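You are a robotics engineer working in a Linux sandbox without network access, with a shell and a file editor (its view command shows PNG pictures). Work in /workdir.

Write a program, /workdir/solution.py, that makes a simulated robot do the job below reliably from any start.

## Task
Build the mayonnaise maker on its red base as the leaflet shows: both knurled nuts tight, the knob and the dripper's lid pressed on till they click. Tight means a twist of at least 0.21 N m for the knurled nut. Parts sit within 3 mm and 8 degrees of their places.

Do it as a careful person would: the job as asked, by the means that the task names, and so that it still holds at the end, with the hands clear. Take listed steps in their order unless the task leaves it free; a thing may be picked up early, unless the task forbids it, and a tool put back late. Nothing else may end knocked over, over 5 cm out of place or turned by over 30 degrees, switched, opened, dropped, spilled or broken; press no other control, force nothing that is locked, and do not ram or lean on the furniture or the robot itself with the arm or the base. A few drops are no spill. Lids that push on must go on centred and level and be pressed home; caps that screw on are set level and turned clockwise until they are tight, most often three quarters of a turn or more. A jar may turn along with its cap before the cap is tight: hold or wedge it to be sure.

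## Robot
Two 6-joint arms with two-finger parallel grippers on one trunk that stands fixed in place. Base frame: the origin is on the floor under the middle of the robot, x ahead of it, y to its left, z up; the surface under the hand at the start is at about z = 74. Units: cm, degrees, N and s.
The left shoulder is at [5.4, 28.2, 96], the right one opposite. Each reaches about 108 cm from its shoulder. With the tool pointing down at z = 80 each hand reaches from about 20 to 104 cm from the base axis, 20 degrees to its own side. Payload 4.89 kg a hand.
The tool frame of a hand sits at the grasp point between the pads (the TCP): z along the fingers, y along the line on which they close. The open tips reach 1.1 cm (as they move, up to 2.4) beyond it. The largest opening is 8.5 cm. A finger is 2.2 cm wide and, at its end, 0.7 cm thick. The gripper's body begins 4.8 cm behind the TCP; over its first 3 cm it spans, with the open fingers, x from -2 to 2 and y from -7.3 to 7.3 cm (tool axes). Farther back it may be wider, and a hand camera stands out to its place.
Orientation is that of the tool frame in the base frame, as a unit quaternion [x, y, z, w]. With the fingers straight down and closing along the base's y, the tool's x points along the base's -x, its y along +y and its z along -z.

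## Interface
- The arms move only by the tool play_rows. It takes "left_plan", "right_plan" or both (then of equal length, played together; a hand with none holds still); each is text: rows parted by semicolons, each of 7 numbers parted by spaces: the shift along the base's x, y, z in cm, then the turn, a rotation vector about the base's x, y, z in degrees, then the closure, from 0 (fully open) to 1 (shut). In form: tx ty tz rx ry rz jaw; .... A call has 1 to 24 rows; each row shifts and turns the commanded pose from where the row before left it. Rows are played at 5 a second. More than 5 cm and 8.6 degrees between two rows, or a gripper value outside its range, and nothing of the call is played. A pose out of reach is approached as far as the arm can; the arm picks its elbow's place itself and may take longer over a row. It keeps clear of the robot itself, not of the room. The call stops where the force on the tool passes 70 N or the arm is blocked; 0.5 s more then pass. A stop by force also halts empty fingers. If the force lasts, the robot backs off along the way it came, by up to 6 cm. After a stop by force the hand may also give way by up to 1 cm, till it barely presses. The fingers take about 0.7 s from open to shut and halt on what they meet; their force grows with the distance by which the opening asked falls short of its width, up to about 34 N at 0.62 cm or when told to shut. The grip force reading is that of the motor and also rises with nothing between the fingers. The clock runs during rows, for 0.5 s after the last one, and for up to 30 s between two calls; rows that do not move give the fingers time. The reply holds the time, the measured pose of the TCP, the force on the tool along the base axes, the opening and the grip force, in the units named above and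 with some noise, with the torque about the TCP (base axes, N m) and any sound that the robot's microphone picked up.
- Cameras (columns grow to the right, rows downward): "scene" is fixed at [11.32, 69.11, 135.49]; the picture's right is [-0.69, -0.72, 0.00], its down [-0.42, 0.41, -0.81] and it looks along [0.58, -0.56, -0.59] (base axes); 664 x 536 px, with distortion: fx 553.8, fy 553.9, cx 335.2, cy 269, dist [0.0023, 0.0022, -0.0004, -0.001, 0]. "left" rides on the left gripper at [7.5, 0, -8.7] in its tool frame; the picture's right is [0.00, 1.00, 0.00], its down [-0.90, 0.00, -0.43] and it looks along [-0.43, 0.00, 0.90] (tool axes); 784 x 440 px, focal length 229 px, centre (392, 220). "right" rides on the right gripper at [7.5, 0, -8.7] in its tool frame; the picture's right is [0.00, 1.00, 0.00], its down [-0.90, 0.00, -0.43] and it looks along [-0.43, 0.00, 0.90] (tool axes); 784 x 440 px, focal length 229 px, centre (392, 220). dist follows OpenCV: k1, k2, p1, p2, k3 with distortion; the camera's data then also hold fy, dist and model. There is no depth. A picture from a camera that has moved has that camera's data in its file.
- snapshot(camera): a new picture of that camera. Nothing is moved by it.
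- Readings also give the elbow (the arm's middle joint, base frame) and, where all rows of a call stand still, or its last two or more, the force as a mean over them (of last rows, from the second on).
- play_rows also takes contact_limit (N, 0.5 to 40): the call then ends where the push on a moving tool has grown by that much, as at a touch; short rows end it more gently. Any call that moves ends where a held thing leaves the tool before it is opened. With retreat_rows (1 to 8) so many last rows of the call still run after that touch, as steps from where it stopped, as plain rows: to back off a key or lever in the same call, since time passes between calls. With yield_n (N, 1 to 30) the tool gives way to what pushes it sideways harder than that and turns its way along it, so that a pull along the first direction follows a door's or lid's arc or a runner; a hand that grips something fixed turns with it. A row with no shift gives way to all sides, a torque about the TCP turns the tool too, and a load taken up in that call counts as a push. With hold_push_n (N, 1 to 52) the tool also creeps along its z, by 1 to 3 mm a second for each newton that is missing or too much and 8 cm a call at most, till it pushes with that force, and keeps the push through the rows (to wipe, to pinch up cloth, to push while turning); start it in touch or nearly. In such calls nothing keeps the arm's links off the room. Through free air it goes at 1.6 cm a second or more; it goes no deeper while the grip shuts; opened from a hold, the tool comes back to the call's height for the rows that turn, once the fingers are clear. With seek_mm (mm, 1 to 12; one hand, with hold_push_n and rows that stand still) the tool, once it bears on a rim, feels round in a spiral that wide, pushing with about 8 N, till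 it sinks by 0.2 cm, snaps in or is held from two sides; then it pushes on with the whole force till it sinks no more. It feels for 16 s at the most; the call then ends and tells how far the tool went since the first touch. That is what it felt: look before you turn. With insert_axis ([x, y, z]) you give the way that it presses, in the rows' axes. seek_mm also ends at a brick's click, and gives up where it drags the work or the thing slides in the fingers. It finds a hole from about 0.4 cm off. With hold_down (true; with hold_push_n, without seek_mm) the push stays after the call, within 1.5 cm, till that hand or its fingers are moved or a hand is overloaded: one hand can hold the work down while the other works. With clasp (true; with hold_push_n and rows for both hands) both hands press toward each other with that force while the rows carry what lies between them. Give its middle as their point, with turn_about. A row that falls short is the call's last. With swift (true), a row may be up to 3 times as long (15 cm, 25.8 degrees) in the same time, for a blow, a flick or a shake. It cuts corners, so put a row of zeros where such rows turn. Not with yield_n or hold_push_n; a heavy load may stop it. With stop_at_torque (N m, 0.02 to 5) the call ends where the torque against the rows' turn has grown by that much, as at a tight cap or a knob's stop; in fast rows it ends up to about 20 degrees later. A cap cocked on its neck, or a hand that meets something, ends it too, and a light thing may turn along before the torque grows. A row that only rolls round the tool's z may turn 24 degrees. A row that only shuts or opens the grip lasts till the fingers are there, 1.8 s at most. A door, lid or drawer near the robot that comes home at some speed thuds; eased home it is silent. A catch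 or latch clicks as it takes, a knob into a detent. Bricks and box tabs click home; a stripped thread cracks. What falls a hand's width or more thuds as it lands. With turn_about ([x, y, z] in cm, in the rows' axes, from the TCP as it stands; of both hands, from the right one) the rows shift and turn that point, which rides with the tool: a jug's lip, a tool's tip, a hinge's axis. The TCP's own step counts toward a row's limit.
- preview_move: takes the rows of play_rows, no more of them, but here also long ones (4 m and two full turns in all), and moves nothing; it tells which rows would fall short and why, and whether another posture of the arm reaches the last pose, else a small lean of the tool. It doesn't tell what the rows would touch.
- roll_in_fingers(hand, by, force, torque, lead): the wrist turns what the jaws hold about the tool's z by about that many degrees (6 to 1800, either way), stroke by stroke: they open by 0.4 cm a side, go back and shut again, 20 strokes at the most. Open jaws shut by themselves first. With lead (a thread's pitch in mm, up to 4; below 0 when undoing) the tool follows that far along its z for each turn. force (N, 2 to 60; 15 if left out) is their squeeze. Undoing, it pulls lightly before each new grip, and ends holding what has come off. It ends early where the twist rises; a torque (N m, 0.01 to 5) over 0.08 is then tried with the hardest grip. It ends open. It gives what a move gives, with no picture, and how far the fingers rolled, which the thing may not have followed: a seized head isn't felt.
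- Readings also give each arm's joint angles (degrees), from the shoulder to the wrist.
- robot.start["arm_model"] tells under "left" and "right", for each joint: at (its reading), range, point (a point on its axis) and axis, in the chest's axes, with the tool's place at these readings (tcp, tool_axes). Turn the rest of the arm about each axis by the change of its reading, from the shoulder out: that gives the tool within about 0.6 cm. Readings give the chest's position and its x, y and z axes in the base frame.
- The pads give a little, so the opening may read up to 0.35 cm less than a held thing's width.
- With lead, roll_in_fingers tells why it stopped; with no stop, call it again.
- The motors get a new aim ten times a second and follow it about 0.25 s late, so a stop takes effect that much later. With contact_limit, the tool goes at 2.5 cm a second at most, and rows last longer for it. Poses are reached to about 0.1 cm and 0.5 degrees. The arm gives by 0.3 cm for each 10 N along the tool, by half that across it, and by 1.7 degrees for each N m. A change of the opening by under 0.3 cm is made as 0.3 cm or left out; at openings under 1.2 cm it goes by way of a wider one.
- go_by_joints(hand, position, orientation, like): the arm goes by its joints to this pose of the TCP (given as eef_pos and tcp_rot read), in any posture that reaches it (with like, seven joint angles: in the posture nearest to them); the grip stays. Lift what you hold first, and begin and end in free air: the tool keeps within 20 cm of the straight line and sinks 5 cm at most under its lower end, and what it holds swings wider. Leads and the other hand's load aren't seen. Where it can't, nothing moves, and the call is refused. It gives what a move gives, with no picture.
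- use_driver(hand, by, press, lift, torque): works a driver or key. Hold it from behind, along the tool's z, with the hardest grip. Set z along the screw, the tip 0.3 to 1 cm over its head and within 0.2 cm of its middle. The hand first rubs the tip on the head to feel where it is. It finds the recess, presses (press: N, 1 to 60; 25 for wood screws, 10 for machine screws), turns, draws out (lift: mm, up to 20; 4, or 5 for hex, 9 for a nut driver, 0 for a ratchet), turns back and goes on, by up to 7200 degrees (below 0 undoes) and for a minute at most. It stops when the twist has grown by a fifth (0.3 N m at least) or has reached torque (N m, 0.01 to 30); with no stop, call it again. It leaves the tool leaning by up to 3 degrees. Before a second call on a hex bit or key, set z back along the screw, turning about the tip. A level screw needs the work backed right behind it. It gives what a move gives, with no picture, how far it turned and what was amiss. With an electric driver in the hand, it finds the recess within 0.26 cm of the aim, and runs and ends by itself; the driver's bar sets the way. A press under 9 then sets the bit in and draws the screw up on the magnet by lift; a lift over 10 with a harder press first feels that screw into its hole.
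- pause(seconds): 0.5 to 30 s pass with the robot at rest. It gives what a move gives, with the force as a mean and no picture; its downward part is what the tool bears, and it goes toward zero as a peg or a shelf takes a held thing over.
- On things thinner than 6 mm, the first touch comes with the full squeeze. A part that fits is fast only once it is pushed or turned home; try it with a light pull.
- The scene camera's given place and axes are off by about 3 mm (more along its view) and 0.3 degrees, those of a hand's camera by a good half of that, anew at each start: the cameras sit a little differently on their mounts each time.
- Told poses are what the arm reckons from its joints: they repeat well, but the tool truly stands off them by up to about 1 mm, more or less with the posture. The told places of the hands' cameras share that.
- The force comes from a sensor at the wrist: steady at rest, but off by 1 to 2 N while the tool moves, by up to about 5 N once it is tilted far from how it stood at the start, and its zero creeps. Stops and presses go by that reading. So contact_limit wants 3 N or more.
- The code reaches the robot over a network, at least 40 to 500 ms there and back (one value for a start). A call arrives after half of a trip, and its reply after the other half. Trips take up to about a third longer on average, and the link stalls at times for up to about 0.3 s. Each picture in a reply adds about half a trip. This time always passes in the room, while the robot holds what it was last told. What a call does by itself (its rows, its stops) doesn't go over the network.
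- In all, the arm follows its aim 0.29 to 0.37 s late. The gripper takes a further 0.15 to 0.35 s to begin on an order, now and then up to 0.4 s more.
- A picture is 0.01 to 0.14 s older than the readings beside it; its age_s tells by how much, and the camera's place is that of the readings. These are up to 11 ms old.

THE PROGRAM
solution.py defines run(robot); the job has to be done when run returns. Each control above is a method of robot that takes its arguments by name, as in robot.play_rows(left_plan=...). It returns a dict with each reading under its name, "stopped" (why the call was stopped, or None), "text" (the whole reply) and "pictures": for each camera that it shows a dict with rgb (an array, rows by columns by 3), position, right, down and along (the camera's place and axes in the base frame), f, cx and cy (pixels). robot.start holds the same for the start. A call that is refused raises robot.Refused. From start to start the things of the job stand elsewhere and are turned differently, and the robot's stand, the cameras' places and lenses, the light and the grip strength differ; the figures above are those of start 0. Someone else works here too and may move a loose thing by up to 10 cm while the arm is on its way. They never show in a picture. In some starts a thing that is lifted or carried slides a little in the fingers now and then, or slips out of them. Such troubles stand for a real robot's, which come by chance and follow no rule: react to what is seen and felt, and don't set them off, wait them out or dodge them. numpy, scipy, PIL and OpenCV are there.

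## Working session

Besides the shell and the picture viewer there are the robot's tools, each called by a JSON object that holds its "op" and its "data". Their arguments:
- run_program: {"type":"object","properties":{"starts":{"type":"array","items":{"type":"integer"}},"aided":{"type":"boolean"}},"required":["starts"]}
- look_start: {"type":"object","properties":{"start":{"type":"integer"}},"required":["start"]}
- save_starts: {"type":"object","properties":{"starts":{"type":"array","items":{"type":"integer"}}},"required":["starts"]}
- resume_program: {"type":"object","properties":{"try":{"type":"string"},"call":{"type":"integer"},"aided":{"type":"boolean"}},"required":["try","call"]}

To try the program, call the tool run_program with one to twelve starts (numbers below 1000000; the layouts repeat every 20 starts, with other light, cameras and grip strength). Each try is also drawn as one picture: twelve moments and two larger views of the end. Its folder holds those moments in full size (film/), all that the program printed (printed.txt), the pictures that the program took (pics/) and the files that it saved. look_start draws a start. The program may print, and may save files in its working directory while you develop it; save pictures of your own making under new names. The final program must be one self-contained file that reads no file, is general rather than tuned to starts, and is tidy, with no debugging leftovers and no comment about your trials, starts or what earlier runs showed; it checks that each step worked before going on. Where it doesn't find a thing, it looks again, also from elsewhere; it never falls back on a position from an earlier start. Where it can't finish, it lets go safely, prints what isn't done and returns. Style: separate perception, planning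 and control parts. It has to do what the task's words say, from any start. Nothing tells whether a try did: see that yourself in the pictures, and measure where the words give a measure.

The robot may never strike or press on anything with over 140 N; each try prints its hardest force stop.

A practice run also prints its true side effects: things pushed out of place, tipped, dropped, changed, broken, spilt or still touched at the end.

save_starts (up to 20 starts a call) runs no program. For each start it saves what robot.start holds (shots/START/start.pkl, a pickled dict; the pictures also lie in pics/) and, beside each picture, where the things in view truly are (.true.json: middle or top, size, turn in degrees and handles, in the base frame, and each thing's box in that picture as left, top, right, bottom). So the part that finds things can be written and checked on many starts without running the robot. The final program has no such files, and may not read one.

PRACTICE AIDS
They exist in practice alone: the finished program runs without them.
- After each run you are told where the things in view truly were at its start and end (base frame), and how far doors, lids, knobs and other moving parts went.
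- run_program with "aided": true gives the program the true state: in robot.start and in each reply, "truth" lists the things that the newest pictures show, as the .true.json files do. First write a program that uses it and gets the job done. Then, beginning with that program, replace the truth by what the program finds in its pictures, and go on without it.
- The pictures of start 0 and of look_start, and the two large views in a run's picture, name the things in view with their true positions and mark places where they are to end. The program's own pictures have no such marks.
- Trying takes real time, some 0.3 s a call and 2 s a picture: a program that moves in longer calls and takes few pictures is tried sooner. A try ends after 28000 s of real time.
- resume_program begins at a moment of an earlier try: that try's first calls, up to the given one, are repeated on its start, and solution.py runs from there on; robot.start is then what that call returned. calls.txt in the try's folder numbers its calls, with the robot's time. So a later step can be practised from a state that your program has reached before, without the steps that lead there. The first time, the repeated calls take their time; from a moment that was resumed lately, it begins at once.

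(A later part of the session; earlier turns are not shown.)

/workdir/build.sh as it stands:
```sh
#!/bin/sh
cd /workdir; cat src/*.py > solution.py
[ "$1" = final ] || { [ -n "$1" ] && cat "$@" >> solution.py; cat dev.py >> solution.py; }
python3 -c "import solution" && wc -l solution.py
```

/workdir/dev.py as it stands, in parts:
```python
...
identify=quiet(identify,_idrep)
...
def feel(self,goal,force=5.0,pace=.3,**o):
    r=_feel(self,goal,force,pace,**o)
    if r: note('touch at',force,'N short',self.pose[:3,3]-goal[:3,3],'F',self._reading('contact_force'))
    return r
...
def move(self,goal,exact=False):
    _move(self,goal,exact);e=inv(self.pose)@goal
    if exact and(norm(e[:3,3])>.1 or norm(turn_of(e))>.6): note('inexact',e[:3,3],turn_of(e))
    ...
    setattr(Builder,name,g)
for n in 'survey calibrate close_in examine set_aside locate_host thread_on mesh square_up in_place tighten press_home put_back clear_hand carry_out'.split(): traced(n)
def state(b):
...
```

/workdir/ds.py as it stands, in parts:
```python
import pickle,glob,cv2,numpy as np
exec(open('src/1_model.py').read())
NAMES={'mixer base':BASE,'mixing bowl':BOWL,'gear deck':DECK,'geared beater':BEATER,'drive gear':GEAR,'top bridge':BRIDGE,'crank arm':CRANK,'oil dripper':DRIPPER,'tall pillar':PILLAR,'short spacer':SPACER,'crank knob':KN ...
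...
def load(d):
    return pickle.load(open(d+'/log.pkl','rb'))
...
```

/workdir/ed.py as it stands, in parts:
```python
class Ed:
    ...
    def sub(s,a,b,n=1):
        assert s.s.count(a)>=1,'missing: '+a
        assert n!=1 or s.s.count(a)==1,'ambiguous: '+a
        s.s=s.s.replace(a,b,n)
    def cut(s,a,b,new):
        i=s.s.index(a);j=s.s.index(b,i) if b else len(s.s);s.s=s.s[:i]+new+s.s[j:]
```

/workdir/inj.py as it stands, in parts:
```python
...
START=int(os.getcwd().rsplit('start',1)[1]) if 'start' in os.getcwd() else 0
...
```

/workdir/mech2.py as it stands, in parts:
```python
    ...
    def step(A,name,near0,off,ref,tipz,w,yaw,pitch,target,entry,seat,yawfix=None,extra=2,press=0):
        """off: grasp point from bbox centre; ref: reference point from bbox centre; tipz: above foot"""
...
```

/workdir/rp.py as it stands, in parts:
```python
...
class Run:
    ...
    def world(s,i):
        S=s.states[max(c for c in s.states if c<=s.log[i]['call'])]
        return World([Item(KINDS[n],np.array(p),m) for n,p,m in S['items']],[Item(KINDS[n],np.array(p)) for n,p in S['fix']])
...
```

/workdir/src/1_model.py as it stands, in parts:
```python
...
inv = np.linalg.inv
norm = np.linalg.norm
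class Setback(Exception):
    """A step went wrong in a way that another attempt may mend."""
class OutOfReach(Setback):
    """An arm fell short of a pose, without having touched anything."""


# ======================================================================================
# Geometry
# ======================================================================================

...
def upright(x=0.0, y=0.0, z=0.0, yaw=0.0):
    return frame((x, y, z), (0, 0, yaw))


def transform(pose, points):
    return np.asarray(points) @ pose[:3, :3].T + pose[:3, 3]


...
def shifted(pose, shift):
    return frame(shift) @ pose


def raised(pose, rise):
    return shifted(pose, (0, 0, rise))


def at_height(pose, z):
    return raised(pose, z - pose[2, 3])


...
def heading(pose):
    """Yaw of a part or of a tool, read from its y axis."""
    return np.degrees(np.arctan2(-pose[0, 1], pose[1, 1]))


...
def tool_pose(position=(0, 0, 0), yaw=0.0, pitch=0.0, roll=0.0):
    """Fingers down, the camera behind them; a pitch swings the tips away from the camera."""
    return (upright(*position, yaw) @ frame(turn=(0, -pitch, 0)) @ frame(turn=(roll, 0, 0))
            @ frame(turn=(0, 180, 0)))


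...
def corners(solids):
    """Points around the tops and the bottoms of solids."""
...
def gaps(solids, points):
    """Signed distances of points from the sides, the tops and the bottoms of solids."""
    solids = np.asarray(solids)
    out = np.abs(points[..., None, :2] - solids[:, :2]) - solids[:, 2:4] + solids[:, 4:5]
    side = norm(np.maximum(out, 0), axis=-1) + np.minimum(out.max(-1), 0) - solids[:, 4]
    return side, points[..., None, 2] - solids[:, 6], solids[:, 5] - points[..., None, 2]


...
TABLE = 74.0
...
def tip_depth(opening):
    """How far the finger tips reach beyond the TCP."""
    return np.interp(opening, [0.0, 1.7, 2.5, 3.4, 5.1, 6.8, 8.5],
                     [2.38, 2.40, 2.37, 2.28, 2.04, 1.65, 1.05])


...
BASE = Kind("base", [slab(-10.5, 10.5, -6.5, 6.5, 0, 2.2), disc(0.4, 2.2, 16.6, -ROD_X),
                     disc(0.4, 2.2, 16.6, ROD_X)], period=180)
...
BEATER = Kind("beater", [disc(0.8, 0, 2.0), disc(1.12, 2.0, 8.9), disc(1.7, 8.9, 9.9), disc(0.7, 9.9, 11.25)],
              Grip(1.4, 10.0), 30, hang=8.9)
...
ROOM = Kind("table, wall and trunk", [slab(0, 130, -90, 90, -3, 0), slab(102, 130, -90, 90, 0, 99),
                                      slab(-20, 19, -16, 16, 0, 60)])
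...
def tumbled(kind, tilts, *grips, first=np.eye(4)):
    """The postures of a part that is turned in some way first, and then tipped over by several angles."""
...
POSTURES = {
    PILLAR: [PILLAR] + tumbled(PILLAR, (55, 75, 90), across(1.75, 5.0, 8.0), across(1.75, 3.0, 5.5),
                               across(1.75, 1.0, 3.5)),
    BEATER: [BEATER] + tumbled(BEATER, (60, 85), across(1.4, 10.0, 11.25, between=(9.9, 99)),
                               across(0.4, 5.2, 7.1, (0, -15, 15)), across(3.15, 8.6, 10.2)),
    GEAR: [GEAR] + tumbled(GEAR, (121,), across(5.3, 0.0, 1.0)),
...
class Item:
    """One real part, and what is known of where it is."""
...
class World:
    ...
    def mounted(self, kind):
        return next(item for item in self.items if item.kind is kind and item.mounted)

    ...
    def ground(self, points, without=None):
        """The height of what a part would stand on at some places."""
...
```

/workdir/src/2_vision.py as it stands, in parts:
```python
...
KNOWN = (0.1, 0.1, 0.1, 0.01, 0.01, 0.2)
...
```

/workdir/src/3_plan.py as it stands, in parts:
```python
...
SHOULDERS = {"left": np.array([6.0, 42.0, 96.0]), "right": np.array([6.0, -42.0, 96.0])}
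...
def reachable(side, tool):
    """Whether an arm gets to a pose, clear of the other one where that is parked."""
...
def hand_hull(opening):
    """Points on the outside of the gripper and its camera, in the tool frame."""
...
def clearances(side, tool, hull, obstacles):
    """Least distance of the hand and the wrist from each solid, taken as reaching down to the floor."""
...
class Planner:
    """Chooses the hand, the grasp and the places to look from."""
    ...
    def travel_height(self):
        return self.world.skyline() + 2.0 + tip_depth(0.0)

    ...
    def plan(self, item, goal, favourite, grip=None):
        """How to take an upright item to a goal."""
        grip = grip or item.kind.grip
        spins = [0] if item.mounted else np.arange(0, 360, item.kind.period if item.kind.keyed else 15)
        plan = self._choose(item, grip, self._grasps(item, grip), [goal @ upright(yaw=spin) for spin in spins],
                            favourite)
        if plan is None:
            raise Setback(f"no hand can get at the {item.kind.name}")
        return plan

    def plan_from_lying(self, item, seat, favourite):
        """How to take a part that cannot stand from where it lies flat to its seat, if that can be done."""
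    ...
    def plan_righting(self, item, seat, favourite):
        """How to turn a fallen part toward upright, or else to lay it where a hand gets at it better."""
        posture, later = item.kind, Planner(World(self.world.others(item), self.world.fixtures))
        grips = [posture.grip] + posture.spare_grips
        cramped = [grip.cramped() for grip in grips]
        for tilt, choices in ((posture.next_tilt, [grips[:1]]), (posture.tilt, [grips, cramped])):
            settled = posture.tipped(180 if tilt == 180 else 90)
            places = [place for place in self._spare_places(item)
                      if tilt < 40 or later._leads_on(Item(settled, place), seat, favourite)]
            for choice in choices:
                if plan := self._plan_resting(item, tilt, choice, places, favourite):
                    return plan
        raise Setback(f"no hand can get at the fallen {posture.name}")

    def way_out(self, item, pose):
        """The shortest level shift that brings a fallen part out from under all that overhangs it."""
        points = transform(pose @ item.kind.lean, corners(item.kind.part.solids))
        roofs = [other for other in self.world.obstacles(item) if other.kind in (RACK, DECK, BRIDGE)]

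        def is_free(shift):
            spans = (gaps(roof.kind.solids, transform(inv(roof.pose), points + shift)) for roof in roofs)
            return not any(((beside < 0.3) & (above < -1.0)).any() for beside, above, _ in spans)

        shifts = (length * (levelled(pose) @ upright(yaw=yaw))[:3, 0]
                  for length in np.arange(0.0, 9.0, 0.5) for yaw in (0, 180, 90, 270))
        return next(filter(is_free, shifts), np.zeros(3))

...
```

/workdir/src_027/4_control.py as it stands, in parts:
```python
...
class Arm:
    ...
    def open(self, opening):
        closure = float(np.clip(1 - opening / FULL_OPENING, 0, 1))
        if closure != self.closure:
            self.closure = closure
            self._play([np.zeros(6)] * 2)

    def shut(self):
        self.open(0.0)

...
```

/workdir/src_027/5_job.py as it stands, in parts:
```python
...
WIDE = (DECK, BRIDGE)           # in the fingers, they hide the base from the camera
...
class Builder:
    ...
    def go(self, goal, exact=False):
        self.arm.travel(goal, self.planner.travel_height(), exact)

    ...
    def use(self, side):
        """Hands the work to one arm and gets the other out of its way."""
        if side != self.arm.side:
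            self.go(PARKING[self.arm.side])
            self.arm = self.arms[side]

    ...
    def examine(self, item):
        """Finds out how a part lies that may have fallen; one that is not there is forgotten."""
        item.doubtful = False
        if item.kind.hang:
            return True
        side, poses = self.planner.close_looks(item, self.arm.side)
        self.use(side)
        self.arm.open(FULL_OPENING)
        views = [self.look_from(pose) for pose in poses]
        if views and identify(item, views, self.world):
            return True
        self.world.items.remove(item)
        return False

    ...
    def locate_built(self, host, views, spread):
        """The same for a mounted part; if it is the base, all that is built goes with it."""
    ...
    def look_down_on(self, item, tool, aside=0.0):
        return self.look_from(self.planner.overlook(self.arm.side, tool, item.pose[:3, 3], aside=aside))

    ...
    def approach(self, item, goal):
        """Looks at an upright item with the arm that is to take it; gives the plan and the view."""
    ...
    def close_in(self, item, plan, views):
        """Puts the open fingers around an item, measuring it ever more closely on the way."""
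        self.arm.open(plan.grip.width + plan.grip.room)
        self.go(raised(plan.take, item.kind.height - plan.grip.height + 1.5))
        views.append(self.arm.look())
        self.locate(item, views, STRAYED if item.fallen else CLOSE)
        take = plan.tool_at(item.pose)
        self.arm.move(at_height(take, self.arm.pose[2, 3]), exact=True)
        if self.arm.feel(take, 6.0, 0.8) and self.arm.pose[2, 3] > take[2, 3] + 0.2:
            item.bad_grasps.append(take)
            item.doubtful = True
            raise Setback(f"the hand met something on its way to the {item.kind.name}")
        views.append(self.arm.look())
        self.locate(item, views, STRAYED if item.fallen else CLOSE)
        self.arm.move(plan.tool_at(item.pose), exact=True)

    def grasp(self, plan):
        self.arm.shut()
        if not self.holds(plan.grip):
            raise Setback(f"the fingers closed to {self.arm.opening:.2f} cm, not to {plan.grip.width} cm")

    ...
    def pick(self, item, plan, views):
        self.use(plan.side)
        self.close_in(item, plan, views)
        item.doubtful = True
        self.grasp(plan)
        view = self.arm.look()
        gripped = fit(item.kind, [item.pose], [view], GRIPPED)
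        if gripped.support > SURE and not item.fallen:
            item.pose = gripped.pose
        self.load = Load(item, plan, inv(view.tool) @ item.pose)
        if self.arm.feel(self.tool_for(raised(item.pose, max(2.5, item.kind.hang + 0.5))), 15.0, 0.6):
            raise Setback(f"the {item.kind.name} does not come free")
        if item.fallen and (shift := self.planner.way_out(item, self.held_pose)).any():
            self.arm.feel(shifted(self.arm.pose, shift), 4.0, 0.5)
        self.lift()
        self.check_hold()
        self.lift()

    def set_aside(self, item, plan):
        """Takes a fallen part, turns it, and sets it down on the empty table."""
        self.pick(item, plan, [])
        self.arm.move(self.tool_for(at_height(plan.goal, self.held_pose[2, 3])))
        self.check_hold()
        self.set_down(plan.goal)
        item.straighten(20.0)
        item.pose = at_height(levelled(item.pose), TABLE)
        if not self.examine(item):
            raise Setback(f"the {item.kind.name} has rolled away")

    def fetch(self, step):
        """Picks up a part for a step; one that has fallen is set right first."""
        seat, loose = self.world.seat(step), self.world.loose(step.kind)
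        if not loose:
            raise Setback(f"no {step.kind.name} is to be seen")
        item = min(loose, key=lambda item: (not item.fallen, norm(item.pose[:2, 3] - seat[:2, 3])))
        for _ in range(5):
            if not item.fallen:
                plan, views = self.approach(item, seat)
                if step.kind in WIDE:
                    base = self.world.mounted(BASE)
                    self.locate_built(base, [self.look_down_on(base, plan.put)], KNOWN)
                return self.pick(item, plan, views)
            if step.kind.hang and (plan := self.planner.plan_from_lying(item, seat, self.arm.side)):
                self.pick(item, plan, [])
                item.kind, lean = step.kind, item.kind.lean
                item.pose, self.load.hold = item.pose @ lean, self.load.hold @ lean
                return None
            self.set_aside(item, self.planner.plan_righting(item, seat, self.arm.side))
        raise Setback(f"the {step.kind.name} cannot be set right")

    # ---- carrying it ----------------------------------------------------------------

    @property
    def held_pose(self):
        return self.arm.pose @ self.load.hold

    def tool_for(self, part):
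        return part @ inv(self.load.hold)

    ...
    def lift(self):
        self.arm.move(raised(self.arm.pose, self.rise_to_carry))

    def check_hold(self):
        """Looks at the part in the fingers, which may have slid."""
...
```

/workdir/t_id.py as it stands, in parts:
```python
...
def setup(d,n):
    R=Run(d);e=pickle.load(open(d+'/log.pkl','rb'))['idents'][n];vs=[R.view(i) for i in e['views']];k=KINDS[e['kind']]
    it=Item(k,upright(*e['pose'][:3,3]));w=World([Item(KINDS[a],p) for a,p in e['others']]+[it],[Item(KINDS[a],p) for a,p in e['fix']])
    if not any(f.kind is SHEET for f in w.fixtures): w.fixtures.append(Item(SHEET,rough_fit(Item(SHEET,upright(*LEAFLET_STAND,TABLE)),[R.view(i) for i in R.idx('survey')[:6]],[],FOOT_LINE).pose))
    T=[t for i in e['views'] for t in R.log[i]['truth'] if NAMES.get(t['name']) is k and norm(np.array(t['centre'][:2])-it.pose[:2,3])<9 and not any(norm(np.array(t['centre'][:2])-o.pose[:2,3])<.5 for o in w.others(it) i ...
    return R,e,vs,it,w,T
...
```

```bash
cd /workdir; grep -n "INJECTED" -A42 runs/027_start99/notes.txt | cut -c1-230 | grep -v "fit base"; echo; grep -n "INJECTED DROP crank" -A22 runs/027_start102/notes.txt | cut -c1-230| grep -v "fit base"
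```

```text
143:  413.4 #252   INJECTED DROP beater False [ 71.49   4.63 104.6 ]
144-  413.4 #252   locate_host
145-  416.4 #254    SETBACK the beater has slipped out
146-  416.4 #254  clear_hand
147-  416.4 #254  survey
148-  437.1 #269   stock base[ 67.2  12.4  73.9 -92.1] bridge[ 78.4  10.3  74.  -94.6] gear[49.4  5.  73.9 22.4] dripper[ 82.4 -17.3  82.2  -0. ] nut[64.1 -6.4 75.  -1.2] nut[ 65.  -14.4  75.2  -0.8] lid[75.4 27.8 74.1  0. ] crank
149-  437.1 #269   find_part beater ('UPRIGHT', array([70.45,  5.18, 76.01]))
150-  437.1 #269   examine
151-  437.1 #269  ===== 5 beater
152-  448.9 #271   fit beater ROUGH [90] sup 0.36 n 60 moved [-0.08  0.44 -0.01] [ -0.   -0.  -15.5] err [-1.03  1.12  0.12] 3.1 tilt 22
153-  448.9 #271   close_in beater left pitch 0 yaw -6 -> pitch 0 yaw -62 cost 11.9 to [65.86 10.1  77.13]
154-  455.0 #275    fit beater CLOSE [90, 91] sup 0.28 n 101 moved [ 0.01  0.03 -0.14] [-0.  -0.  -0.6] err [-1.02  1.16 -0.01] 2.6 tilt 22
155-  457.2 #277    fit beater CLOSE [90, 91, 92] sup 0.25 n 138 moved [ 0.03 -0.03 -0.16] [ 0.  -0.   0.2] err [-0.99  1.12 -0.18] 2.8 tilt 22
156-  457.2 #277    SETBACK the beater is not where it was
157-  457.2 #277  clear_hand
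158-  462.6 #279  survey
159-  503.2 #307   stock base[ 67.2  12.4  73.9 -92.1] bridge[ 78.4  10.3  74.  -94.6] gear[49.3  5.  74.  22.4] dripper[ 82.5 -17.4  82.1  -0. ] nut[64.  -6.4 75.1 -0.4] nut[ 64.9 -14.3  75.2  -1.5] lid[75.4 27.8 74.2  0. ] crank
160-  503.2 #307   find_part beater ('UPRIGHT', array([70.59,  5.76, 76.09]))
161-  503.2 #307   examine
162-  503.2 #307  ===== 5 beater
163-  517.7 #309   fit beater ROUGH [106] sup 0.36 n 63 moved [-0.24 -0.21 -0.01] [  0.   -0.  -17.5] err [-1.04  1.05  0.2 ] 3.6 tilt 22
164-  517.7 #309   close_in beater right pitch 0 yaw -5 -> pitch 0 yaw 73 cost 11.1 to [65.86 10.1  77.13]
165-  523.8 #313    fit beater CLOSE [106, 107] sup 0.28 n 109 moved [ 0.02  0.   -0.16] [ 0. -0.  0.] err [-1.02  1.05  0.04] 3.6 tilt 22
166-  523.8 #313    SETBACK the beater is not where it was
167-  523.8 #313  clear_hand
168-  527.8 #315  survey
169-  567.6 #343   stock base[ 67.2  12.4  73.9 -92.1] bridge[ 78.4  10.3  74.  -94.6] gear[49.3  5.  73.9 22.4] dripper[ 82.5 -17.4  82.1  -0. ] nut[64.  -6.4 75.1 -2. ] nut[ 64.9 -14.3  75.2  -0.9] lid[75.4 27.8 74.2  0. ] crank
170-  567.6 #343   find_part beater ('UPRIGHT', array([70.34,  5.49, 76.11]))
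171-  567.6 #343   examine
172-  567.6 #343  ===== 5 beater
173-  583.8 #345   fit beater ROUGH [121] sup 0.47 n 61 moved [ 0.01  0.15 -0.01] [-0.  0.  0.] err [-1.05  1.13  0.22] 3.3 tilt 22
174-  583.8 #345   close_in beater left pitch -0 yaw -6 -> pitch 0 yaw -62 cost 10.8 to [65.86 10.1  77.13]
175-  590.4 #349    fit beater CLOSE [121, 122] sup 0.24 n 107 moved [ 0.01  0.02 -0.11] [ 0.  0. -1.] err [-1.04  1.16  0.11] 2.3 tilt 22
176-  592.6 #351    fit beater CLOSE [121, 122, 123] sup 0.24 n 147 moved [ 0.02 -0.02 -0.06] [0. 0. 1.] err [-1.03  1.14  0.05] 3.3 tilt 22
177-  592.6 #351    SETBACK the beater is not where it was
178-  592.6 #351  clear_hand
179-  597.9 #353  survey
180-  638.0 #381   stock base[ 67.2  12.1  73.9 -92.1] bridge[ 78.4  10.3  74.  -94.6] gear[49.4  5.  74.  22.3] dripper[ 82.5 -17.4  82.1  -0. ] nut[64.  -6.4 75.2 -2.3] nut[ 64.9 -14.3  75.2   1.5] lid[75.4 27.8 74.2  0. ] crank
181-  638.0 #381   find_part beater ('UPRIGHT', array([70.58,  5.73, 76.13]))
182-  638.0 #381   examine
183-  638.0 #381  ===== 5 beater
184-  653.6 #383   fit beater ROUGH [137] sup 0.44 n 63 moved [-0.23 -0.18 -0.02] [  0.   -0.  -18.5] err [-1.05  1.05  0.24] 2.6 tilt 22
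185-  653.6 #383   close_in beater right pitch 10 yaw 174 -> pitch 10 yaw 58 cost 11.1 to [65.91  9.76 77.13]

385: 1590.2 #771   INJECTED DROP crank False [ 55.42 -11.82  95.83]
386- 1590.2 #771   locate_host
387- 1592.9 #773    SETBACK the crank has slipped out
388- 1592.9 #773  clear_hand
389- 1592.9 #773  survey
390- 1635.8 #801   stock base[ 66.   10.9  74.  -92.1] knob[ 59.2 -11.7  73.9   0. ]
391- 1635.8 #801   find_part crank ('UPRIGHT', array([69.32, -3.76, 75.19]))
392- 1635.8 #801   examine
393- 1666.0 #810    identify crank [244, 245, 246] True UPRIGHT at [67.73 -3.79 76.41] tilt 0 err [0.03 0.11 0.01] true tilt 0
394- 1666.0 #810  ===== 14 crank
395- 1666.0 #810   SETBACK no hand can get at the crank
396- 1666.0 #810  clear_hand
397- 1680.3 #811  survey
398- 1721.6 #838   stock base[ 66.   10.9  74.  -92.1] knob[ 59.2 -11.7  73.9   0. ] crank[  69.3   -3.8   75.1 -175.6]
399- 1721.6 #838  ===== 14 crank
400- 1721.6 #838   SETBACK no hand can get at the crank
401- 1721.6 #838  clear_hand
402- 1721.6 #838  survey
403- 1766.4 #865   stock base[ 66.   10.9  74.  -92.1] knob[ 59.2 -11.7  73.9   0. ] crank[  69.3   -3.8   75.1 -175.6]
404- 1766.4 #865  ===== 14 crank
405- 1766.4 #865   SETBACK no hand can get at the crank
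406- 1766.4 #865  clear_hand
407- 1766.4 #865  survey
```

```bash
cd /workdir && cat t_crop.py; grep -n "INJECTED DROP pillar" -A75 runs/027_start104/notes.txt | cut -c1-250 | grep -v "fit base\|stock\|survey\|clear_hand"
```

```text
"""crops of the last survey of a run around a point: run x y z [call]"""
from rp import *
def last_survey(R,call=1e9):
    I=[i for i in R.idx('survey') if R.log[i]['call']<=call];out=[I[-1]]
    for i in I[-2::-1]:
        if out[0]-i>1: break
        out.insert(0,i)
    return out
def crop(v,p,S=210,cm=7):
    c=v.project(np.array([p]))[0];h=cm*v.focal/norm(v.pose[:3,3]-p);s=S/2/h
    M=np.array([[s,0,S/2-c[0]*s],[0,s,S/2-c[1]*s]]);im=cv2.warpAffine(np.clip(v.rgb[...,::-1]*100,0,255).astype(np.uint8),M,(S,S),flags=cv2.INTER_CUBIC)
    cv2.putText(im,'%d %s'%(v.index,(v.pose[:2,3]-p[:2]).round().astype(int)),(4,14),0,.45,(0,255,255),1);return im
if __name__=='__main__':
    ims=[]
    for a in sys.argv[1:]:
        d,*p=a.split(',');p=list(map(float,p));R=Run(glob.glob('runs/%s_start%s'%(d[:3],d[3:]))[0]);I=last_survey(R,*p[3:]);p=np.array(p[:3])
        vs=sorted((v for v in map(R.view,I) if v.sees(p[None])[0]),key=lambda v:norm(v.pose[:2,3]-p[:2]))[:5];print(a,I[0],I[-1])
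        ims+=[crop(v,p) for v in vs]+[np.zeros((210,210,3),np.uint8)]*(5-len(vs))
    save(ims,5)
90:  600.7 #282  INJECTED DROP pillar near tray [ 66.86 -24.1   74.1 ]
94-  623.1 #296   find_part pillar (90, array([ 62.29, -24.58,  74.72]))
95-  623.1 #296   examine
96-  655.8 #308    identify pillar [94, 95, 96] True 90 at [ 62.46 -24.77  74.9 ] tilt 90 err [-0.04  0.13  0.1 ] true tilt 90
97-  655.8 #308  set_aside
98-  655.8 #308   close_in pillar right pitch -0 yaw 9 -> pitch -0 yaw 0 cost 8.1 to [ 44. -36.  74.]
99-  688.0 #313    fit pillar 90 STRAYED [97] [0.77] 145 moved [-0. -0. -0.] [0. 0. 0.] at [ 62.46 -24.77  74.9 ] tilt 90 err [-0.04  0.13  0.1 ] true tilt 90
100-  690.9 #315    fit pillar 90 STRAYED [97, 98] [0.82 0.66] 293 moved [ 0.06  0.01 -0.06] [0.  0.7 0. ] at [ 62.53 -24.76  74.84] tilt 91 err [0.03 0.14 0.04] true tilt 90
101-  696.2 #319   fit pillar 90 GRIPPED [99] [0.7] 89 moved [ 0.02  0.04 -0.  ] [-0.   0.  -0.1] at [ 62.55 -24.72  74.83] tilt 91 err [0.05 0.08 0.03] true tilt 90
102-  715.9 #327   touch at 4.0 N short [-0.01  0.01  0.74] F [ 0.5 -1.  -0.1]
103-  721.3 #330   examine
104-  741.7 #343    identify pillar [102, 103, 104] True 90 at [ 43.89 -35.98  74.93] tilt 90 err [-0.11  0.02  0.13] true tilt 90
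105-  741.7 #343  set_aside
106-  741.7 #343   close_in pillar right pitch 0 yaw -0 -> pitch 0 yaw -45 cost 8.2 to [ 44. -20.  74.]
107-  766.2 #348    fit pillar 90 STRAYED [105] [0.75] 144 moved [ 0.04  0.01 -0.04] [-0.  -0.2 -0.1] at [ 43.93 -35.97  74.89] tilt 90 err [-0.07  0.03  0.09] true tilt 90
108-  768.9 #350    fit pillar 90 STRAYED [105, 106] [0.75 0.58] 291 moved [ 0.03 -0.01  0.01] [ 0.  -0.3 -0. ] at [ 43.96 -35.98  74.9 ] tilt 89 err [-0.04  0.02  0.1 ] true tilt 90
109-  771.4 #352   fit pillar 90 GRIPPED [107] [0.66] 86 moved [ 0.03 -0.02 -0.02] [-0.  -0.   0.1] at [ 43.99 -36.    74.88] tilt 89 err [-0.01  0.1   0.08] true tilt 90
110-  786.8 #358   STOPPED play_rows stopped in row 22 (right hand): the held thing left the tool; the commanded pose is now the measured one
111-  786.8 #358   SETBACK stopped in row 22 (right hand): the held thing left the tool; the commanded pose is now the measured one
115-  844.1 #388   find_part pillar (90, array([ 42.78, -21.18,  73.94]))
116-  844.1 #388   examine
117-  878.8 #400    identify pillar [123, 124, 125] True 90 at [ 42.68 -21.24  74.89] tilt 90 err [-0.12  0.06  0.09] true tilt 90
118-  878.8 #400  set_aside
119-  887.1 #402   close_in pillar left pitch 29 yaw -45 -> pitch -61 yaw 90 cost 16.6 to [ 44.   -12.    78.25]
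120-  896.5 #406    fit pillar 90 STRAYED [126] [0.75] 151 moved [ 0.03 -0.05 -0.02] [-0.  -0.2 -0. ] at [ 42.71 -21.3   74.87] tilt 90 err [-0.09  0.    0.07] true tilt 90
121-  899.2 #408    fit pillar 90 STRAYED [126, 127] [0.8 0.5] 242 moved [ 0.2  -0.2  -0.05] [ 0.  -0.7  0. ] at [ 42.92 -21.5   74.82] tilt 89 err [ 0.12 -0.2   0.02] true tilt 90
122-  903.0 #411   fit pillar 90 GRIPPED [128] [0.55] 72 moved [ 0.15  0.02 -0.  ] [ 0.  -0.  -1.6] at [ 43.07 -21.48  74.81] tilt 89 err [ 0.27 -0.18  0.01] true tilt 90
123-  907.0 #413   heard: thud
124-  907.0 #413   STOPPED play_rows stopped in row 5 (left hand): the held thing left the tool; the commanded pose is now the measured one
125-  907.0 #413   SETBACK stopped in row 5 (left hand): the held thing left the tool; the commanded pose is now the measured one
129-  956.5 #441   examine
130-  983.5 #452    identify pillar [142, 143, 144] True 90 at [ 43.3  -21.99  74.92] tilt 90 err [-0.1   0.11  0.12] true tilt 90
131-  983.5 #452  set_aside
132-  983.5 #452   close_in pillar right pitch 36 yaw 134 -> pitch -54 yaw 0 cost 9.8 to [ 44.   -36.    78.25]
133- 1000.0 #457    fit pillar 90 STRAYED [145] [0.36] 129 moved [0.25 0.22 0.02] [-0.   0.2  0.4] at [ 43.55 -21.78  74.93] tilt 90 err [0.15 0.32 0.13] true tilt 90
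134- 1004.2 #460    fit pillar 90 STRAYED [145, 146] [0.38 0.14] 169 moved [ 0.02 -0.03  0.04] [-0.   0.3  0. ] at [ 43.57 -21.81  74.97] tilt 90 err [0.17 0.29 0.17] true tilt 90
135- 1004.2 #460    SETBACK the pillar is not where it was
136- 1004.2 #460  ===== lid
137- 1017.1 #464  fit lid ROUGH [147] sup 0.99 n 57 moved [ 0.01  0.03 -0.01] [ 0.  0. -0.] err [0.   0.01 0.15] 0.0 tilt 0
138- 1017.1 #464  close_in lid left pitch 0 yaw -90 -> pitch 0 yaw -15 cost 0.5 to [62.27 12.07 90.  ]
139- 1023.6 #468   fit lid CLOSE [147, 148] sup 0.70 n 114 moved [ 0.02 -0.   -0.2 ] [-0. -0. -0.] err [ 0.03  0.01 -0.05] 0.0 tilt 0
140- 1026.3 #470   fit lid CLOSE [147, 148, 149] sup 0.43 n 171 moved [ 0.01  0.01 -0.  ] [-0. -0.  0.] err [ 0.03  0.02 -0.05] 0.0 tilt 0
141- 1029.4 #472  fit lid GRIPPED [150] sup 0.33 n 49 moved [-0.02  0.02  0.01] [-0. -0.  0.] err [ 0.02  0.04 -0.04] 0.0 tilt 0
142- 1033.9 #475  fit lid SLID [151] sup 0.48 n 49 moved [-0.02  0.03  0.01] [-0. -0.  0.] err [-0.03  0.07 -0.02] 0.0 tilt 0
143- 1033.9 #475  fit lid TWISTED [151] sup 0.51 n 48 moved [-0.02  0.08  0.14] [-1.8 -0.  -0. ] err [-0.04  0.12  0.11] 0.0 tilt 0
144- 1049.0 #482  INJECTED DROP lid near tray [ 58.39 -18.19  74.02]
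148- 1075.7 #497   find_part lid ('UPRIGHT', array([ 58.56, -18.63,  74.08]))
149- 1075.7 #497   examine
150- 1100.2 #508    identify lid [158, 159, 160] True 60 at [ 58.67 -18.78  75.48] tilt 56 err [-0.03  0.02  0.08] true tilt 55
151- 1100.2 #508  set_aside
152- 1100.2 #508   close_in lid right pitch 15 yaw -48 -> pitch -41 yaw 0 cost 12.1 to [ 52.   -20.    74.22]
153- 1114.7 #513    fit lid 60 STRAYED [161] [0.94] 65 moved [-0.    0.06  0.02] [ 0.  -0.  -0.6] at [ 58.67 -18.72  75.5 ] tilt 56 err [-0.03  0.08  0.1 ] true tilt 55
154- 1119.6 #516    fit lid 60 STRAYED [161, 162] [0.8  0.98] 131 moved [ 0.   -0.   -0.04] [-0.   0.1  0.3] at [ 58.67 -18.72  75.46] tilt 56 err [-0.03  0.08  0.06] true tilt 55
155- 1123.6 #519   fit lid 60 GRIPPED [163] [0.81] 55 moved [-0.07  0.04  0.01] [-0.  -0.  -0.2] at [ 58.6  -18.68  75.47] tilt 56 err [-0.1   0.12  0.07] true tilt 56
156- 1140.2 #525   STOPPED play_rows stopped in row 22 (right hand): the held thing left the tool; the commanded pose is now the measured one
157- 1140.2 #525   SETBACK stopped in row 22 (right hand): the held thing left the tool; the commanded pose is now the measured one
161- 1196.1 #555   find_part lid (0, array([ 45.43, -20.14,  73.53]))
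162- 1196.1 #555   examine
163- 1229.5 #567    identify lid [179, 180, 181] True 180 at [ 45.26 -20.16  74.98] tilt 180 err [-0.04  0.04  0.08] true tilt 180
164- 1229.5 #567  set_aside
165- 1229.5 #567   close_in lid right pitch -55 yaw 54 -> pitch 35 yaw 45 cost 24.1 to [44.   20.   75.59]
```

```bash
cd /workdir && grep -n "INJECTED DROP pillar" -A52 runs/027_start100/notes.txt | cut -c1-220 | grep -v "fit base\|stock\|survey\|clear_hand"; grep -n "INJECTED DROP knob" -A60 runs/027_start100/notes.txt | cut -c1-220 | grep -v "fit base\|stock\|survey\|clear_hand"
```

```text
108:  780.8 #351  INJECTED DROP pillar near tray [ 65.   -25.89  74.02]
112-  804.2 #365   find_part pillar (90, array([ 66.37, -25.42,  73.71]))
113-  804.2 #365   examine
114-  836.4 #377    identify pillar [113, 114, 115] True 90 at [ 66.21 -25.31  74.91] tilt 90 err [ 0.01 -0.01  0.11] true tilt 90
115-  836.4 #377  set_aside
116-  836.4 #377   close_in pillar right pitch -0 yaw -15 -> pitch 0 yaw 0 cost 15.8 to [ 60. -28.  74.]
117-  862.8 #382    fit pillar 90 STRAYED [116] [0.66] 148 moved [ 0.03 -0.04 -0.07] [-0.   0.4  0.1] at [ 66.24 -25.34  74.84] tilt 91 err [ 0.04 -0.04  0.04] true tilt 90
118-  865.7 #384    fit pillar 90 STRAYED [116, 117] [0.67 0.6 ] 295 moved [ 0.   -0.    0.04] [-0.   0.3  0.1] at [ 66.25 -25.35  74.88] tilt 91 err [ 0.05 -0.05  0.08] true tilt 90
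119-  868.0 #386   fit pillar 90 GRIPPED [118] [0.62] 70 moved [ 0.1   0.02 -0.  ] [-0.   0.  -0.1] at [ 66.35 -25.33  74.88] tilt 91 err [ 0.05 -0.03 -0.02] true tilt 90
120-  869.9 #387   STOPPED play_rows stopped in row 4 (right hand): the held thing left the tool; the commanded pose is now the measured one
121-  869.9 #387   SETBACK stopped in row 4 (right hand): the held thing left the tool; the commanded pose is now the measured one
125-  926.9 #417   examine
126-  956.8 #429    identify pillar [132, 133, 134] True 90 at [ 66.29 -24.76  74.95] tilt 90 err [-0.01  0.04  0.15] true tilt 90
127-  956.8 #429  set_aside
128-  956.8 #429   close_in pillar right pitch -0 yaw -14 -> pitch 0 yaw 0 cost 16.6 to [ 60. -28.  74.]
129-  986.4 #434    fit pillar 90 STRAYED [135] [0.7] 151 moved [ 0.06 -0.04 -0.09] [-0.  -0.5  0.1] at [ 66.35 -24.8   74.86] tilt 89 err [ 0.05 -0.    0.06] true tilt 90
130-  989.2 #436    fit pillar 90 STRAYED [135, 136] [0.7  0.53] 293 moved [ 0.07 -0.01 -0.07] [-0.  -0.4 -0. ] at [ 66.43 -24.81  74.8 ] tilt 89 err [ 0.13 -0.01 -0.  ] true tilt 90
131-  993.2 #439   fit pillar 90 GRIPPED [137] [0.61] 68 moved [0.08 0.13 0.01] [0.  0.  0.3] at [ 66.51 -24.68  74.81] tilt 89 err [ 0.21 -0.08 -0.09] true tilt 90
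132-  996.4 #441   touch at 15.0 N short [ 0.02 -0.01 -2.12] F [ 1.9 -1.1  6.7]
133-  996.4 #441   SETBACK the pillar does not come free
137- 1054.5 #471   examine
138- 1084.0 #483    identify pillar [151, 152, 153] True 90 at [ 66.55 -24.47  74.91] tilt 90 err [-0.05 -0.07  0.11] true tilt 90
139- 1084.0 #483  set_aside
140- 1084.0 #483   close_in pillar right pitch -0 yaw -14 -> pitch 0 yaw 0 cost 16.9 to [ 60. -28.  74.]
141- 1112.7 #488    fit pillar 90 STRAYED [154] [0.68] 150 moved [ 0.04 -0.04 -0.04] [-0.  -0.3  0.1] at [ 66.6  -24.51  74.87] tilt 89 err [-0.   -0.11  0.07] true tilt 90
142- 1115.4 #490    fit pillar 90 STRAYED [154, 155] [0.67 0.46] 293 moved [-0.    0.01  0.02] [-0.  -0.3  0.1] at [ 66.6  -24.5   74.89] tilt 89 err [ 0.   -0.1   0.09] true tilt 90
143- 1117.7 #492   fit pillar 90 GRIPPED [156] [0.66] 62 moved [ 0.1   0.07 -0.  ] [ 0.  -0.  -0.4] at [ 66.7  -24.43  74.88] tilt 89 err [ 0.1  -0.03 -0.02] true tilt 90
144- 1119.6 #493   STOPPED play_rows stopped in row 4 (right hand): the held thing left the tool; the commanded pose is now the measured one
145- 1119.6 #493   SETBACK stopped in row 4 (right hand): the held thing left the tool; the commanded pose is now the measured one
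146- 1119.6 #493  ===== spacer
147- 1128.3 #497  fit spacer ROUGH [157] sup 0.97 n 32 moved [ 0.02 -0.03 -0.  ] [-0.  0.  0.] err [ 0.06 -0.01  0.09] 0.0 tilt 180
148- 1128.3 #497  close_in spacer left pitch 0 yaw -14 -> pitch 0 yaw -15 cost 0.9 to [64.56 10.56 90.  ]
149- 1135.1 #501   fit spacer CLOSE [157, 158] sup 0.93 n 64 moved [ 0.01  0.02 -0.1 ] [-0.  0. -0.] err [ 0.07  0.01 -0.01] 0.0 tilt 180
150- 1138.0 #503   fit spacer CLOSE [157, 158, 159] sup 0.78 n 96 moved [-0.01  0.02  0.07] [-0. -0. -0.] err [0.06 0.03 0.07] 0.0 tilt 180
151- 1141.9 #506  fit spacer GRIPPED [160] sup 0.63 n 25 moved [-0.01  0.02 -0.  ] [ 0. -0. -0.] err [ 0.05 -0.05 -0.04] 0.0 tilt 180
152- 1146.5 #509  fit spacer SLID [161] sup 0.89 n 25 moved [ 0.01 -0.   -0.01] [ 0. -0.  0.] err [0.03 0.05 0.  ] 0.0 tilt 180
153- 1161.5 #515  INJECTED DROP spacer near base [54.95  4.54 73.95]
157- 1188.9 #530   examine
158- 1212.0 #541    identify pillar [168, 169, 170] True 90 at [ 66.65 -24.18  74.89] tilt 90 err [-0.05 -0.08  0.09] true tilt 90
159- 1212.0 #541   find_part spacer (90, array([56.03,  3.02, 74.06]))
160- 1212.0 #541   examine
185: 1434.0 #643  INJECTED DROP knob near base [55.11 13.26 73.95]
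189- 1459.3 #657   find_part knob ('UPRIGHT', array([56.28, 11.06, 74.  ]))
190- 1459.3 #657   examine
191- 1483.4 #668    identify knob [201, 202, 203] True 180 at [55.37  9.88 75.69] tilt 180 err [-0.03 -0.82  0.79] true tilt 86
192- 1483.4 #668  set_aside
193- 1483.4 #668   close_in knob left pitch 36 yaw -34 -> pitch -54 yaw 45 cost 24.4 to [44.   12.   74.94]
194- 1512.4 #673    fit knob 180 STRAYED [204] [0.22] 76 moved [ 0.31 -0.26  0.04] [-0.   0.   0.1] at [55.68  9.63 75.72] tilt 180 err [ 0.28 -1.07  0.82] true tilt 86
195- 1512.4 #673    SETBACK the knob is not where it was
199- 1569.4 #703   find_part knob (87, array([56.42,  9.93, 74.12]))
200- 1569.4 #703   examine
201- 1596.5 #714    identify knob [218, 219, 220] True 87 at [56.28  9.96 75.11] tilt 98 err [ 0.88 -0.74  0.21] true tilt 86
202- 1596.5 #714  set_aside
203- 1606.1 #716   close_in knob left pitch 36 yaw -0 -> pitch -62 yaw -0 cost 11.4 to [44.   28.   75.55]
204- 1613.7 #720    fit knob 87 STRAYED [221] [0.22] 74 moved [ 0.14 -0.12  0.04] [-0.  -0.   0.2] at [56.42  9.84 75.14] tilt 98 err [ 1.02 -0.86  0.24] true tilt 86
205- 1613.7 #720    SETBACK the knob is not where it was
209- 1671.1 #750   find_part knob (87, array([55.96, 10.5 , 73.9 ]))
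210- 1671.1 #750   examine
211- 1698.6 #761    identify knob [235, 236, 237] True 87 at [55.36 10.67 74.93] tilt 82 err [-0.04 -0.03  0.03] true tilt 86
212- 1698.6 #761  set_aside
213- 1698.6 #761   close_in knob right pitch 29 yaw 88 -> pitch -53 yaw -90 cost 14.8 to [44.   12.   75.55]
214- 1713.5 #766    fit knob 87 STRAYED [238] [0.64] 65 moved [ 0.04 -0.01  0.  ] [-0.   0.2  0.3] at [55.4  10.65 74.94] tilt 83 err [ 0.   -0.05  0.04] true tilt 86
215- 1717.6 #768    touch at 6.0 N short [0.06 0.04 1.17] F [ 0.4 -0.4  2. ]
216- 1717.6 #768    SETBACK the hand met something on its way to the knob
```

```bash
cd /workdir && for s in 94 95 97 98; do grep -B4 "SETBACK" runs/027_start$s/notes.txt | cut -c1-200 | grep -v "fit base\|stock\|survey\|clear_hand"; done
```

```text
  992.2 #522    fit pillar 90 STRAYED [153] [0.75] 151 moved [ 0.1   0.14 -0.04] [0.  0.5 0.1] at [ 87.27 -28.25  74.75] tilt 91 err [ 0.17  0.25 -0.05] true tilt 90
  995.6 #525    fit pillar 90 STRAYED [153, 154] [0.76 0.54] 302 moved [0.   0.   0.03] [-0.   0.4 -0.1] at [ 87.27 -28.24  74.78] tilt 91 err [ 0.17  0.26 -0.02] true tilt 90
  997.5 #527   fit pillar 90 GRIPPED [155] [0.61] 97 moved [-0.01  0.06  0.  ] [-0.   0.  -0.2] at [ 87.26 -28.18  74.78] tilt 91 err [ 0.16  0.32 -0.02] true tilt 90
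 1012.3 #533   STOPPED play_rows stopped in row 21 (right hand): the held thing left the tool; the commanded pose is now the measured one
 1012.3 #533   SETBACK stopped in row 21 (right hand): the held thing left the tool; the commanded pose is now the measured one
  878.7 #402  set_aside
  878.7 #402   close_in pillar left pitch 36 yaw -86 -> pitch -62 yaw 43 cost 16.8 to [44.   -4.   78.25]
  896.9 #407    fit pillar 90 STRAYED [125] [0.81] 151 moved [ 0.02 -0.22 -0.02] [-0.  -0.7  0.1] at [53.95 -2.21 75.47] tilt 97 err [ 0.05 -0.21  0.07] true tilt 82
  904.1 #411    touch at 6.0 N short [-0.06 -0.09  0.74] F [ 3.3 -2.5  2.2]
  904.1 #411    SETBACK the hand met something on its way to the pillar
  312.7 #164  set_aside
  324.5 #166   close_in pillar right pitch 36 yaw 116 -> pitch -54 yaw 0 cost 9.5 to [ 52.   -28.    78.25]
  333.5 #170    fit pillar 90 STRAYED [55] [0.42] 129 moved [-0.15  0.39  0.03] [-0.  -0.   1.4] at [58.13 -1.39 74.83] tilt 90 err [-0.07  0.41  0.03] true tilt 90
  337.2 #173    fit pillar 90 STRAYED [55, 56] [0.43 0.16] 166 moved [-0.01  0.    0.03] [-0.  -0.   0.1] at [58.12 -1.39 74.86] tilt 90 err [-0.08  0.41  0.06] true tilt 90
  337.2 #173    SETBACK the pillar is not where it was
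--
  391.6 #203  set_aside
  404.1 #204   close_in pillar right pitch 29 yaw 116 -> pitch -61 yaw 0 cost 10.0 to [ 52.   -28.    78.25]
  412.7 #208    fit pillar 90 STRAYED [70] [0.28] 134 moved [-0.02  0.4   0.02] [-0.  -0.  -3.6] at [58.26 -1.42 74.93] tilt 90 err [0.06 0.38 0.13] true tilt 90
  412.7 #208    SETBACK the pillar is not where it was
  723.1 #344    identify spacer [102, 103, 104] True 90 at [ 72.19 -27.    74.84] tilt 92 err [-0.01 -0.    0.04] true tilt 90
  723.1 #344  set_aside
  723.1 #344   close_in spacer right pitch 0 yaw 82 -> pitch -1 yaw -0 cost 7.7 to [ 60. -36.  74.]
  755.0 #349    fit spacer 90 STRAYED [105] [0.] 61 moved [ 0.01 -0.   -0.  ] [-0.  0.  0.] at [ 72.2  -27.    74.84] tilt 92 err [9.3  3.3  0.04] true tilt 90
  755.0 #349    SETBACK the spacer is not where it was
```

```bash
cd /workdir && export OMP_NUM_THREADS=1 && python3 - <<'EOF'
from ed import Ed
with Ed('1_model.py') as e:
    e.sub('''    """An arm fell short of a pose, without having touched anything."""
''','''    """An arm fell short of a pose, without having touched anything."""


class Cornered(Setback):
    """There is no room for a hand to take a part."""
''')
    e.sub('tumbled(BEATER, (60, 85),','tumbled(BEATER, (25, 60, 85),')
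with Ed('3_plan.py') as e:
    e.sub('raise Setback(f"no hand can get at the {item.kind.name}")','raise Cornered(f"no hand can get at the {item.kind.name}")')
    e.sub('raise Setback(f"no hand can get at the fallen {posture.name}")','raise Cornered(f"no hand can get at the fallen {posture.name}")')
    e.sub('''    def way_out(self, item, pose):''','''    def crowding(self, item, shift=(0, 0, 0)):
        """How much a part is hemmed in by what rises around it, after a shift."""
        points, total = transform(shifted(item.pose, shift), corners(item.kind.solids)), 0.0
        for other in self.world.obstacles(item) + [Item(ROOM, upright(z=TABLE))]:
            beside, above, _ = (gap.min(0) for gap in gaps(other.kind.solids, transform(inv(other.pose), points)))
            total += np.clip(-above - 0.3, 0, 8) @ (np.exp(-beside / 2) + 10 * np.clip(-beside - 0.2, 0, 2))
        return total

    def plan_drag(self, item, favourite):
        """An arm, a pose with its shut fingers on top of a low part, and the shift that draws it into the open.

        A part that rolls follows half of the way, so the shift ends before it gets to the edge of the tips.
        """
        x, y, *_, top = max(item.kind.solids, key=lambda solid: solid[2] * solid[3] * solid[6] ** 2)
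        middle = transform(item.pose, (x, y, top)) + (0, 0, tip_depth(0.0))
        hull, obstacles = hand_hull(0.0), self.world.obstacles(item)
        ways = sorted((upright(yaw=heading(item.pose) + yaw) for yaw in range(0, 360, 45)),
                      key=lambda way: self.crowding(item, 1.5 * way[:3, 0]))
        stances = ((0, 1.1), (180, 1.1), (90, 0.7), (270, 0.7)) if top < 4.0 else ()
        sides = sorted(SHOULDERS, key=lambda side: side != favourite)
        for way, lead, (turn, half), side in product(ways[:3], (-0.6, -0.3, 0.0, 0.35), stances, sides):
            start = tool_pose(middle + lead * half * way[:3, 0], heading(way) + turn)
            shift = 2 * ((1 - lead) * half - 0.15) * way[:3, 0]
            if all(reachable(side, pose) and clearances(side, pose, hull, obstacles).min() > 0.1
                   for pose in (start, shifted(start, shift), at_height(start, self.travel_height()))):
                return side, start, shift
        return None

    def way_out(self, item, pose):''')
with Ed('5_job.py') as e:
    e.sub('''        if item.kind.hang:
            return True
''','''        if item.kind.hang and self.world.ground(item.pose[None, :3, 3])[0] > TABLE + 5:
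            return True
''')
    e.sub('''        item.doubtful = True
        self.grasp(plan)
''','''        item.doubtful = True
        if item.fallen:
            item.bad_grasps.append(self.arm.pose)       # till it has proved good
        self.grasp(plan)
''')
    e.sub('''        self.check_hold()
        self.lift()

    def set_aside''','''        self.check_hold()
        self.lift()
        item.bad_grasps.clear()

    def draw_out(self, item):
        """Lays the shut fingers on a part and draws it out of its corner; tells whether there was room for that."""
        drag = item.kind.whole in POSTURES and self.planner.plan_drag(item, self.arm.side)
        if not drag:
            return False
        side, start, shift = drag
        self.use(side)
        self.arm.shut()
        self.go(at_height(start, item.top + tip_depth(0.0) + 0.8), exact=True)
        item.doubtful, item.bad_grasps = True, []
        if self.arm.feel(raised(start, -0.5), 4.0, 0.2):
            self.arm.feel(raised(self.arm.pose, -0.12), 10.0)
            self.arm.feel(shifted(self.arm.pose, shift), 10.0)
        self.arm.move(raised(self.arm.pose, 2.0))
        if not self.examine(item):
            raise Setback(f"the {item.kind.name} has rolled away")
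        return True

    def set_aside''')
    e.cut('''    def fetch(self, step):''','''    # ---- carrying it''','''    def take(self, item, step):
        """Picks up an item for a step if it is ready for that, or else brings it nearer to being so."""
        seat = self.world.seat(step)
        if not item.fallen:
            plan, views = self.approach(item, seat)
            if step.kind in WIDE:
                base = self.world.mounted(BASE)
                self.locate_built(base, [self.look_down_on(base, plan.put)], KNOWN)
            self.pick(item, plan, views)
        elif step.kind.hang and (plan := self.planner.plan_from_lying(item, seat, self.arm.side)):
            self.pick(item, plan, [])
            item.kind, lean = step.kind, item.kind.lean
            item.pose, self.load.hold = item.pose @ lean, self.load.hold @ lean
        else:
            self.set_aside(item, self.planner.plan_righting(item, seat, self.arm.side))

    def fetch(self, step):
        """Gets a part for a step into the fingers; one that has fallen comes first."""
        seat, loose = self.world.seat(step), self.world.loose(step.kind)
        if not loose:
            raise Setback(f"no {step.kind.name} is to be seen")
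        item = min(loose, key=lambda item: (not item.fallen, norm(item.pose[:2, 3] - seat[:2, 3])))
        if item.fallen and item.bad_grasps and self.planner.crowding(item) > 0.5:
            self.draw_out(item)
        for _ in range(7):
            try:
                self.take(item, step)
            except Cornered:
                if not self.draw_out(item):
                    raise
            if self.load:
                return
        raise Setback(f"the {step.kind.name} cannot be set right")

''')
s=open('dev.py').read().replace("'survey calibrate close_in examine set_aside","'survey calibrate close_in examine draw_out set_aside");open('dev.py','w').write(s)
EOF
./build.sh; cat > t_dr.py <<'EOF'
from t_id import *
for a in sys.argv[1:]:
    d=glob.glob('runs/%s_start%s'%(a[:3],a[3:].split('/')[0]))[0];I=pickle.load(open(d+'/log.pkl','rb'))['idents'];kn=a.split('/')[1]
    n=[i for i,e in enumerate(I) if e['kind']==kn][int(a.split('/')[2])]
    R,e,vs,it,w,T=setup(d,n);ok=identify(it,vs,w);P=Planner(w);t0=time.time();r=P.plan_drag(it,'left')
    print(a,it.kind.name,getattr(it.kind,'tilt','U'),it.pose[:3,3],round(heading(it.pose)),'crowd %.2f'%P.crowding(it),r and (r[0],r[1][:3,3],round(heading(r[1])),r[2],'-> %.2f'%P.crowding(it,r[2]/2)),'%.1fs'%(time.time()-t0))
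EOF
python3 t_dr.py 027100/pillar/1 027102/crank/-1 026_85/pillar/0 027100/knob/-1 027104/pillar/1 2>&1 | tail -12; grep -n "RESUME" *.py | head -5; cat last.sh
```

```text
2145 solution.py
027100/pillar/1 pillar 90 [ 66.29 -24.76  74.06] 166 crowd 1.52 ('right', array([ 66.45, -24.12,  78.22]), -104, array([-0.76, -3.13,  0.  ]), '-> 0.73') 0.0s
027102/crank/-1 crank U [69.38 -3.67 75.22] -176 crowd 7.47 ('left', array([69.35, -3.34, 79.  ]), 94, array([ 0.18, -2.55,  0.  ]), '-> 4.73') 0.1s
Traceback (most recent call last):
  File "/workdir/t_dr.py", line 3, in <module>
    d=glob.glob('runs/%s_start%s'%(a[:3],a[3:].split('/')[0]))[0];I=pickle.load(open(d+'/log.pkl','rb'))['idents'];kn=a.split('/')[1]
      ~~~~~~~~~~~~~~~~~~~~~~~~~~~~~~~~~~~~~~~~~~~~~~~~~~~~~~~~^^^
IndexError: list index out of range
dev.py:109:        if globals().get('RESUME'): restore(b,RESUME);first=RESUME['step'];D['link']=b.link
solution.py:2138:        if globals().get('RESUME'): restore(b,RESUME);first=RESUME['step'];D['link']=b.link
ls -d /workdir/runs/* | sort -V | tail -${1:-1}
```

```bash
cd /workdir && export OMP_NUM_THREADS=1 && python3 t_dr.py 02685/pillar/0 027100/knob/-1 027104/pillar/1; python3 - <<'EOF'
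import pickle
out={}
for s,c in ((99,254),(102,773)):
    S=pickle.load(open('/workdir/runs/027_start%d/log.pkl'%s,'rb'))['states'];k=max(k for k in S if k<=c);out[s]=S[k];print(s,k,S[k]['step'],S[k]['side'])
open('/workdir/e8.py','w').write('RESUME=%r.get(START)\nLAST={99:5,102:15}.get(START,15)\n'%out)
EOF
sed -n '252,256p' runs/027_start99/calls.txt | cut -c1-120; sed -n '771,775p' runs/027_start102/calls.txt | cut -c1-120; ./build.sh inj.py e8.py
```

```text
02685/pillar/0 pillar 90 [53.13  7.82 73.81] 87 crowd 59283889143.42 ('left', array([52.89,  7.92, 77.97]), -93, array([-0.61,  0.04,  0.  ]), '-> 50911966355.81') 0.2s
027100/knob/-1 knob 180 [55.35  9.89 74.02] -5 crowd 0.88 ('right', array([55.97,  9.84, 79.6 ]), 175, array([-3.21,  0.26,  0.  ]), '-> 0.41') 0.1s
027104/pillar/1 pillar 90 [ 43.89 -35.98  74.03] 0 crowd 0.08 ('right', array([ 44.19, -35.68,  78.2 ]), -45, array([-1.38, -1.36,  0.  ]), '-> 0.05') 0.1s
99 235 5 right
102 754 14 right
252 413.4 s play_rows
253 416.4 s play_rows
254 416.5 s snapshot
255 418.5 s play_rows
256 421.1 s play_rows
771 1590.2 s play_rows
772 1592.9 s play_rows
773 1593.0 s snapshot
774 1595.2 s play_rows
775 1598.5 s play_rows
2217 solution.py
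```

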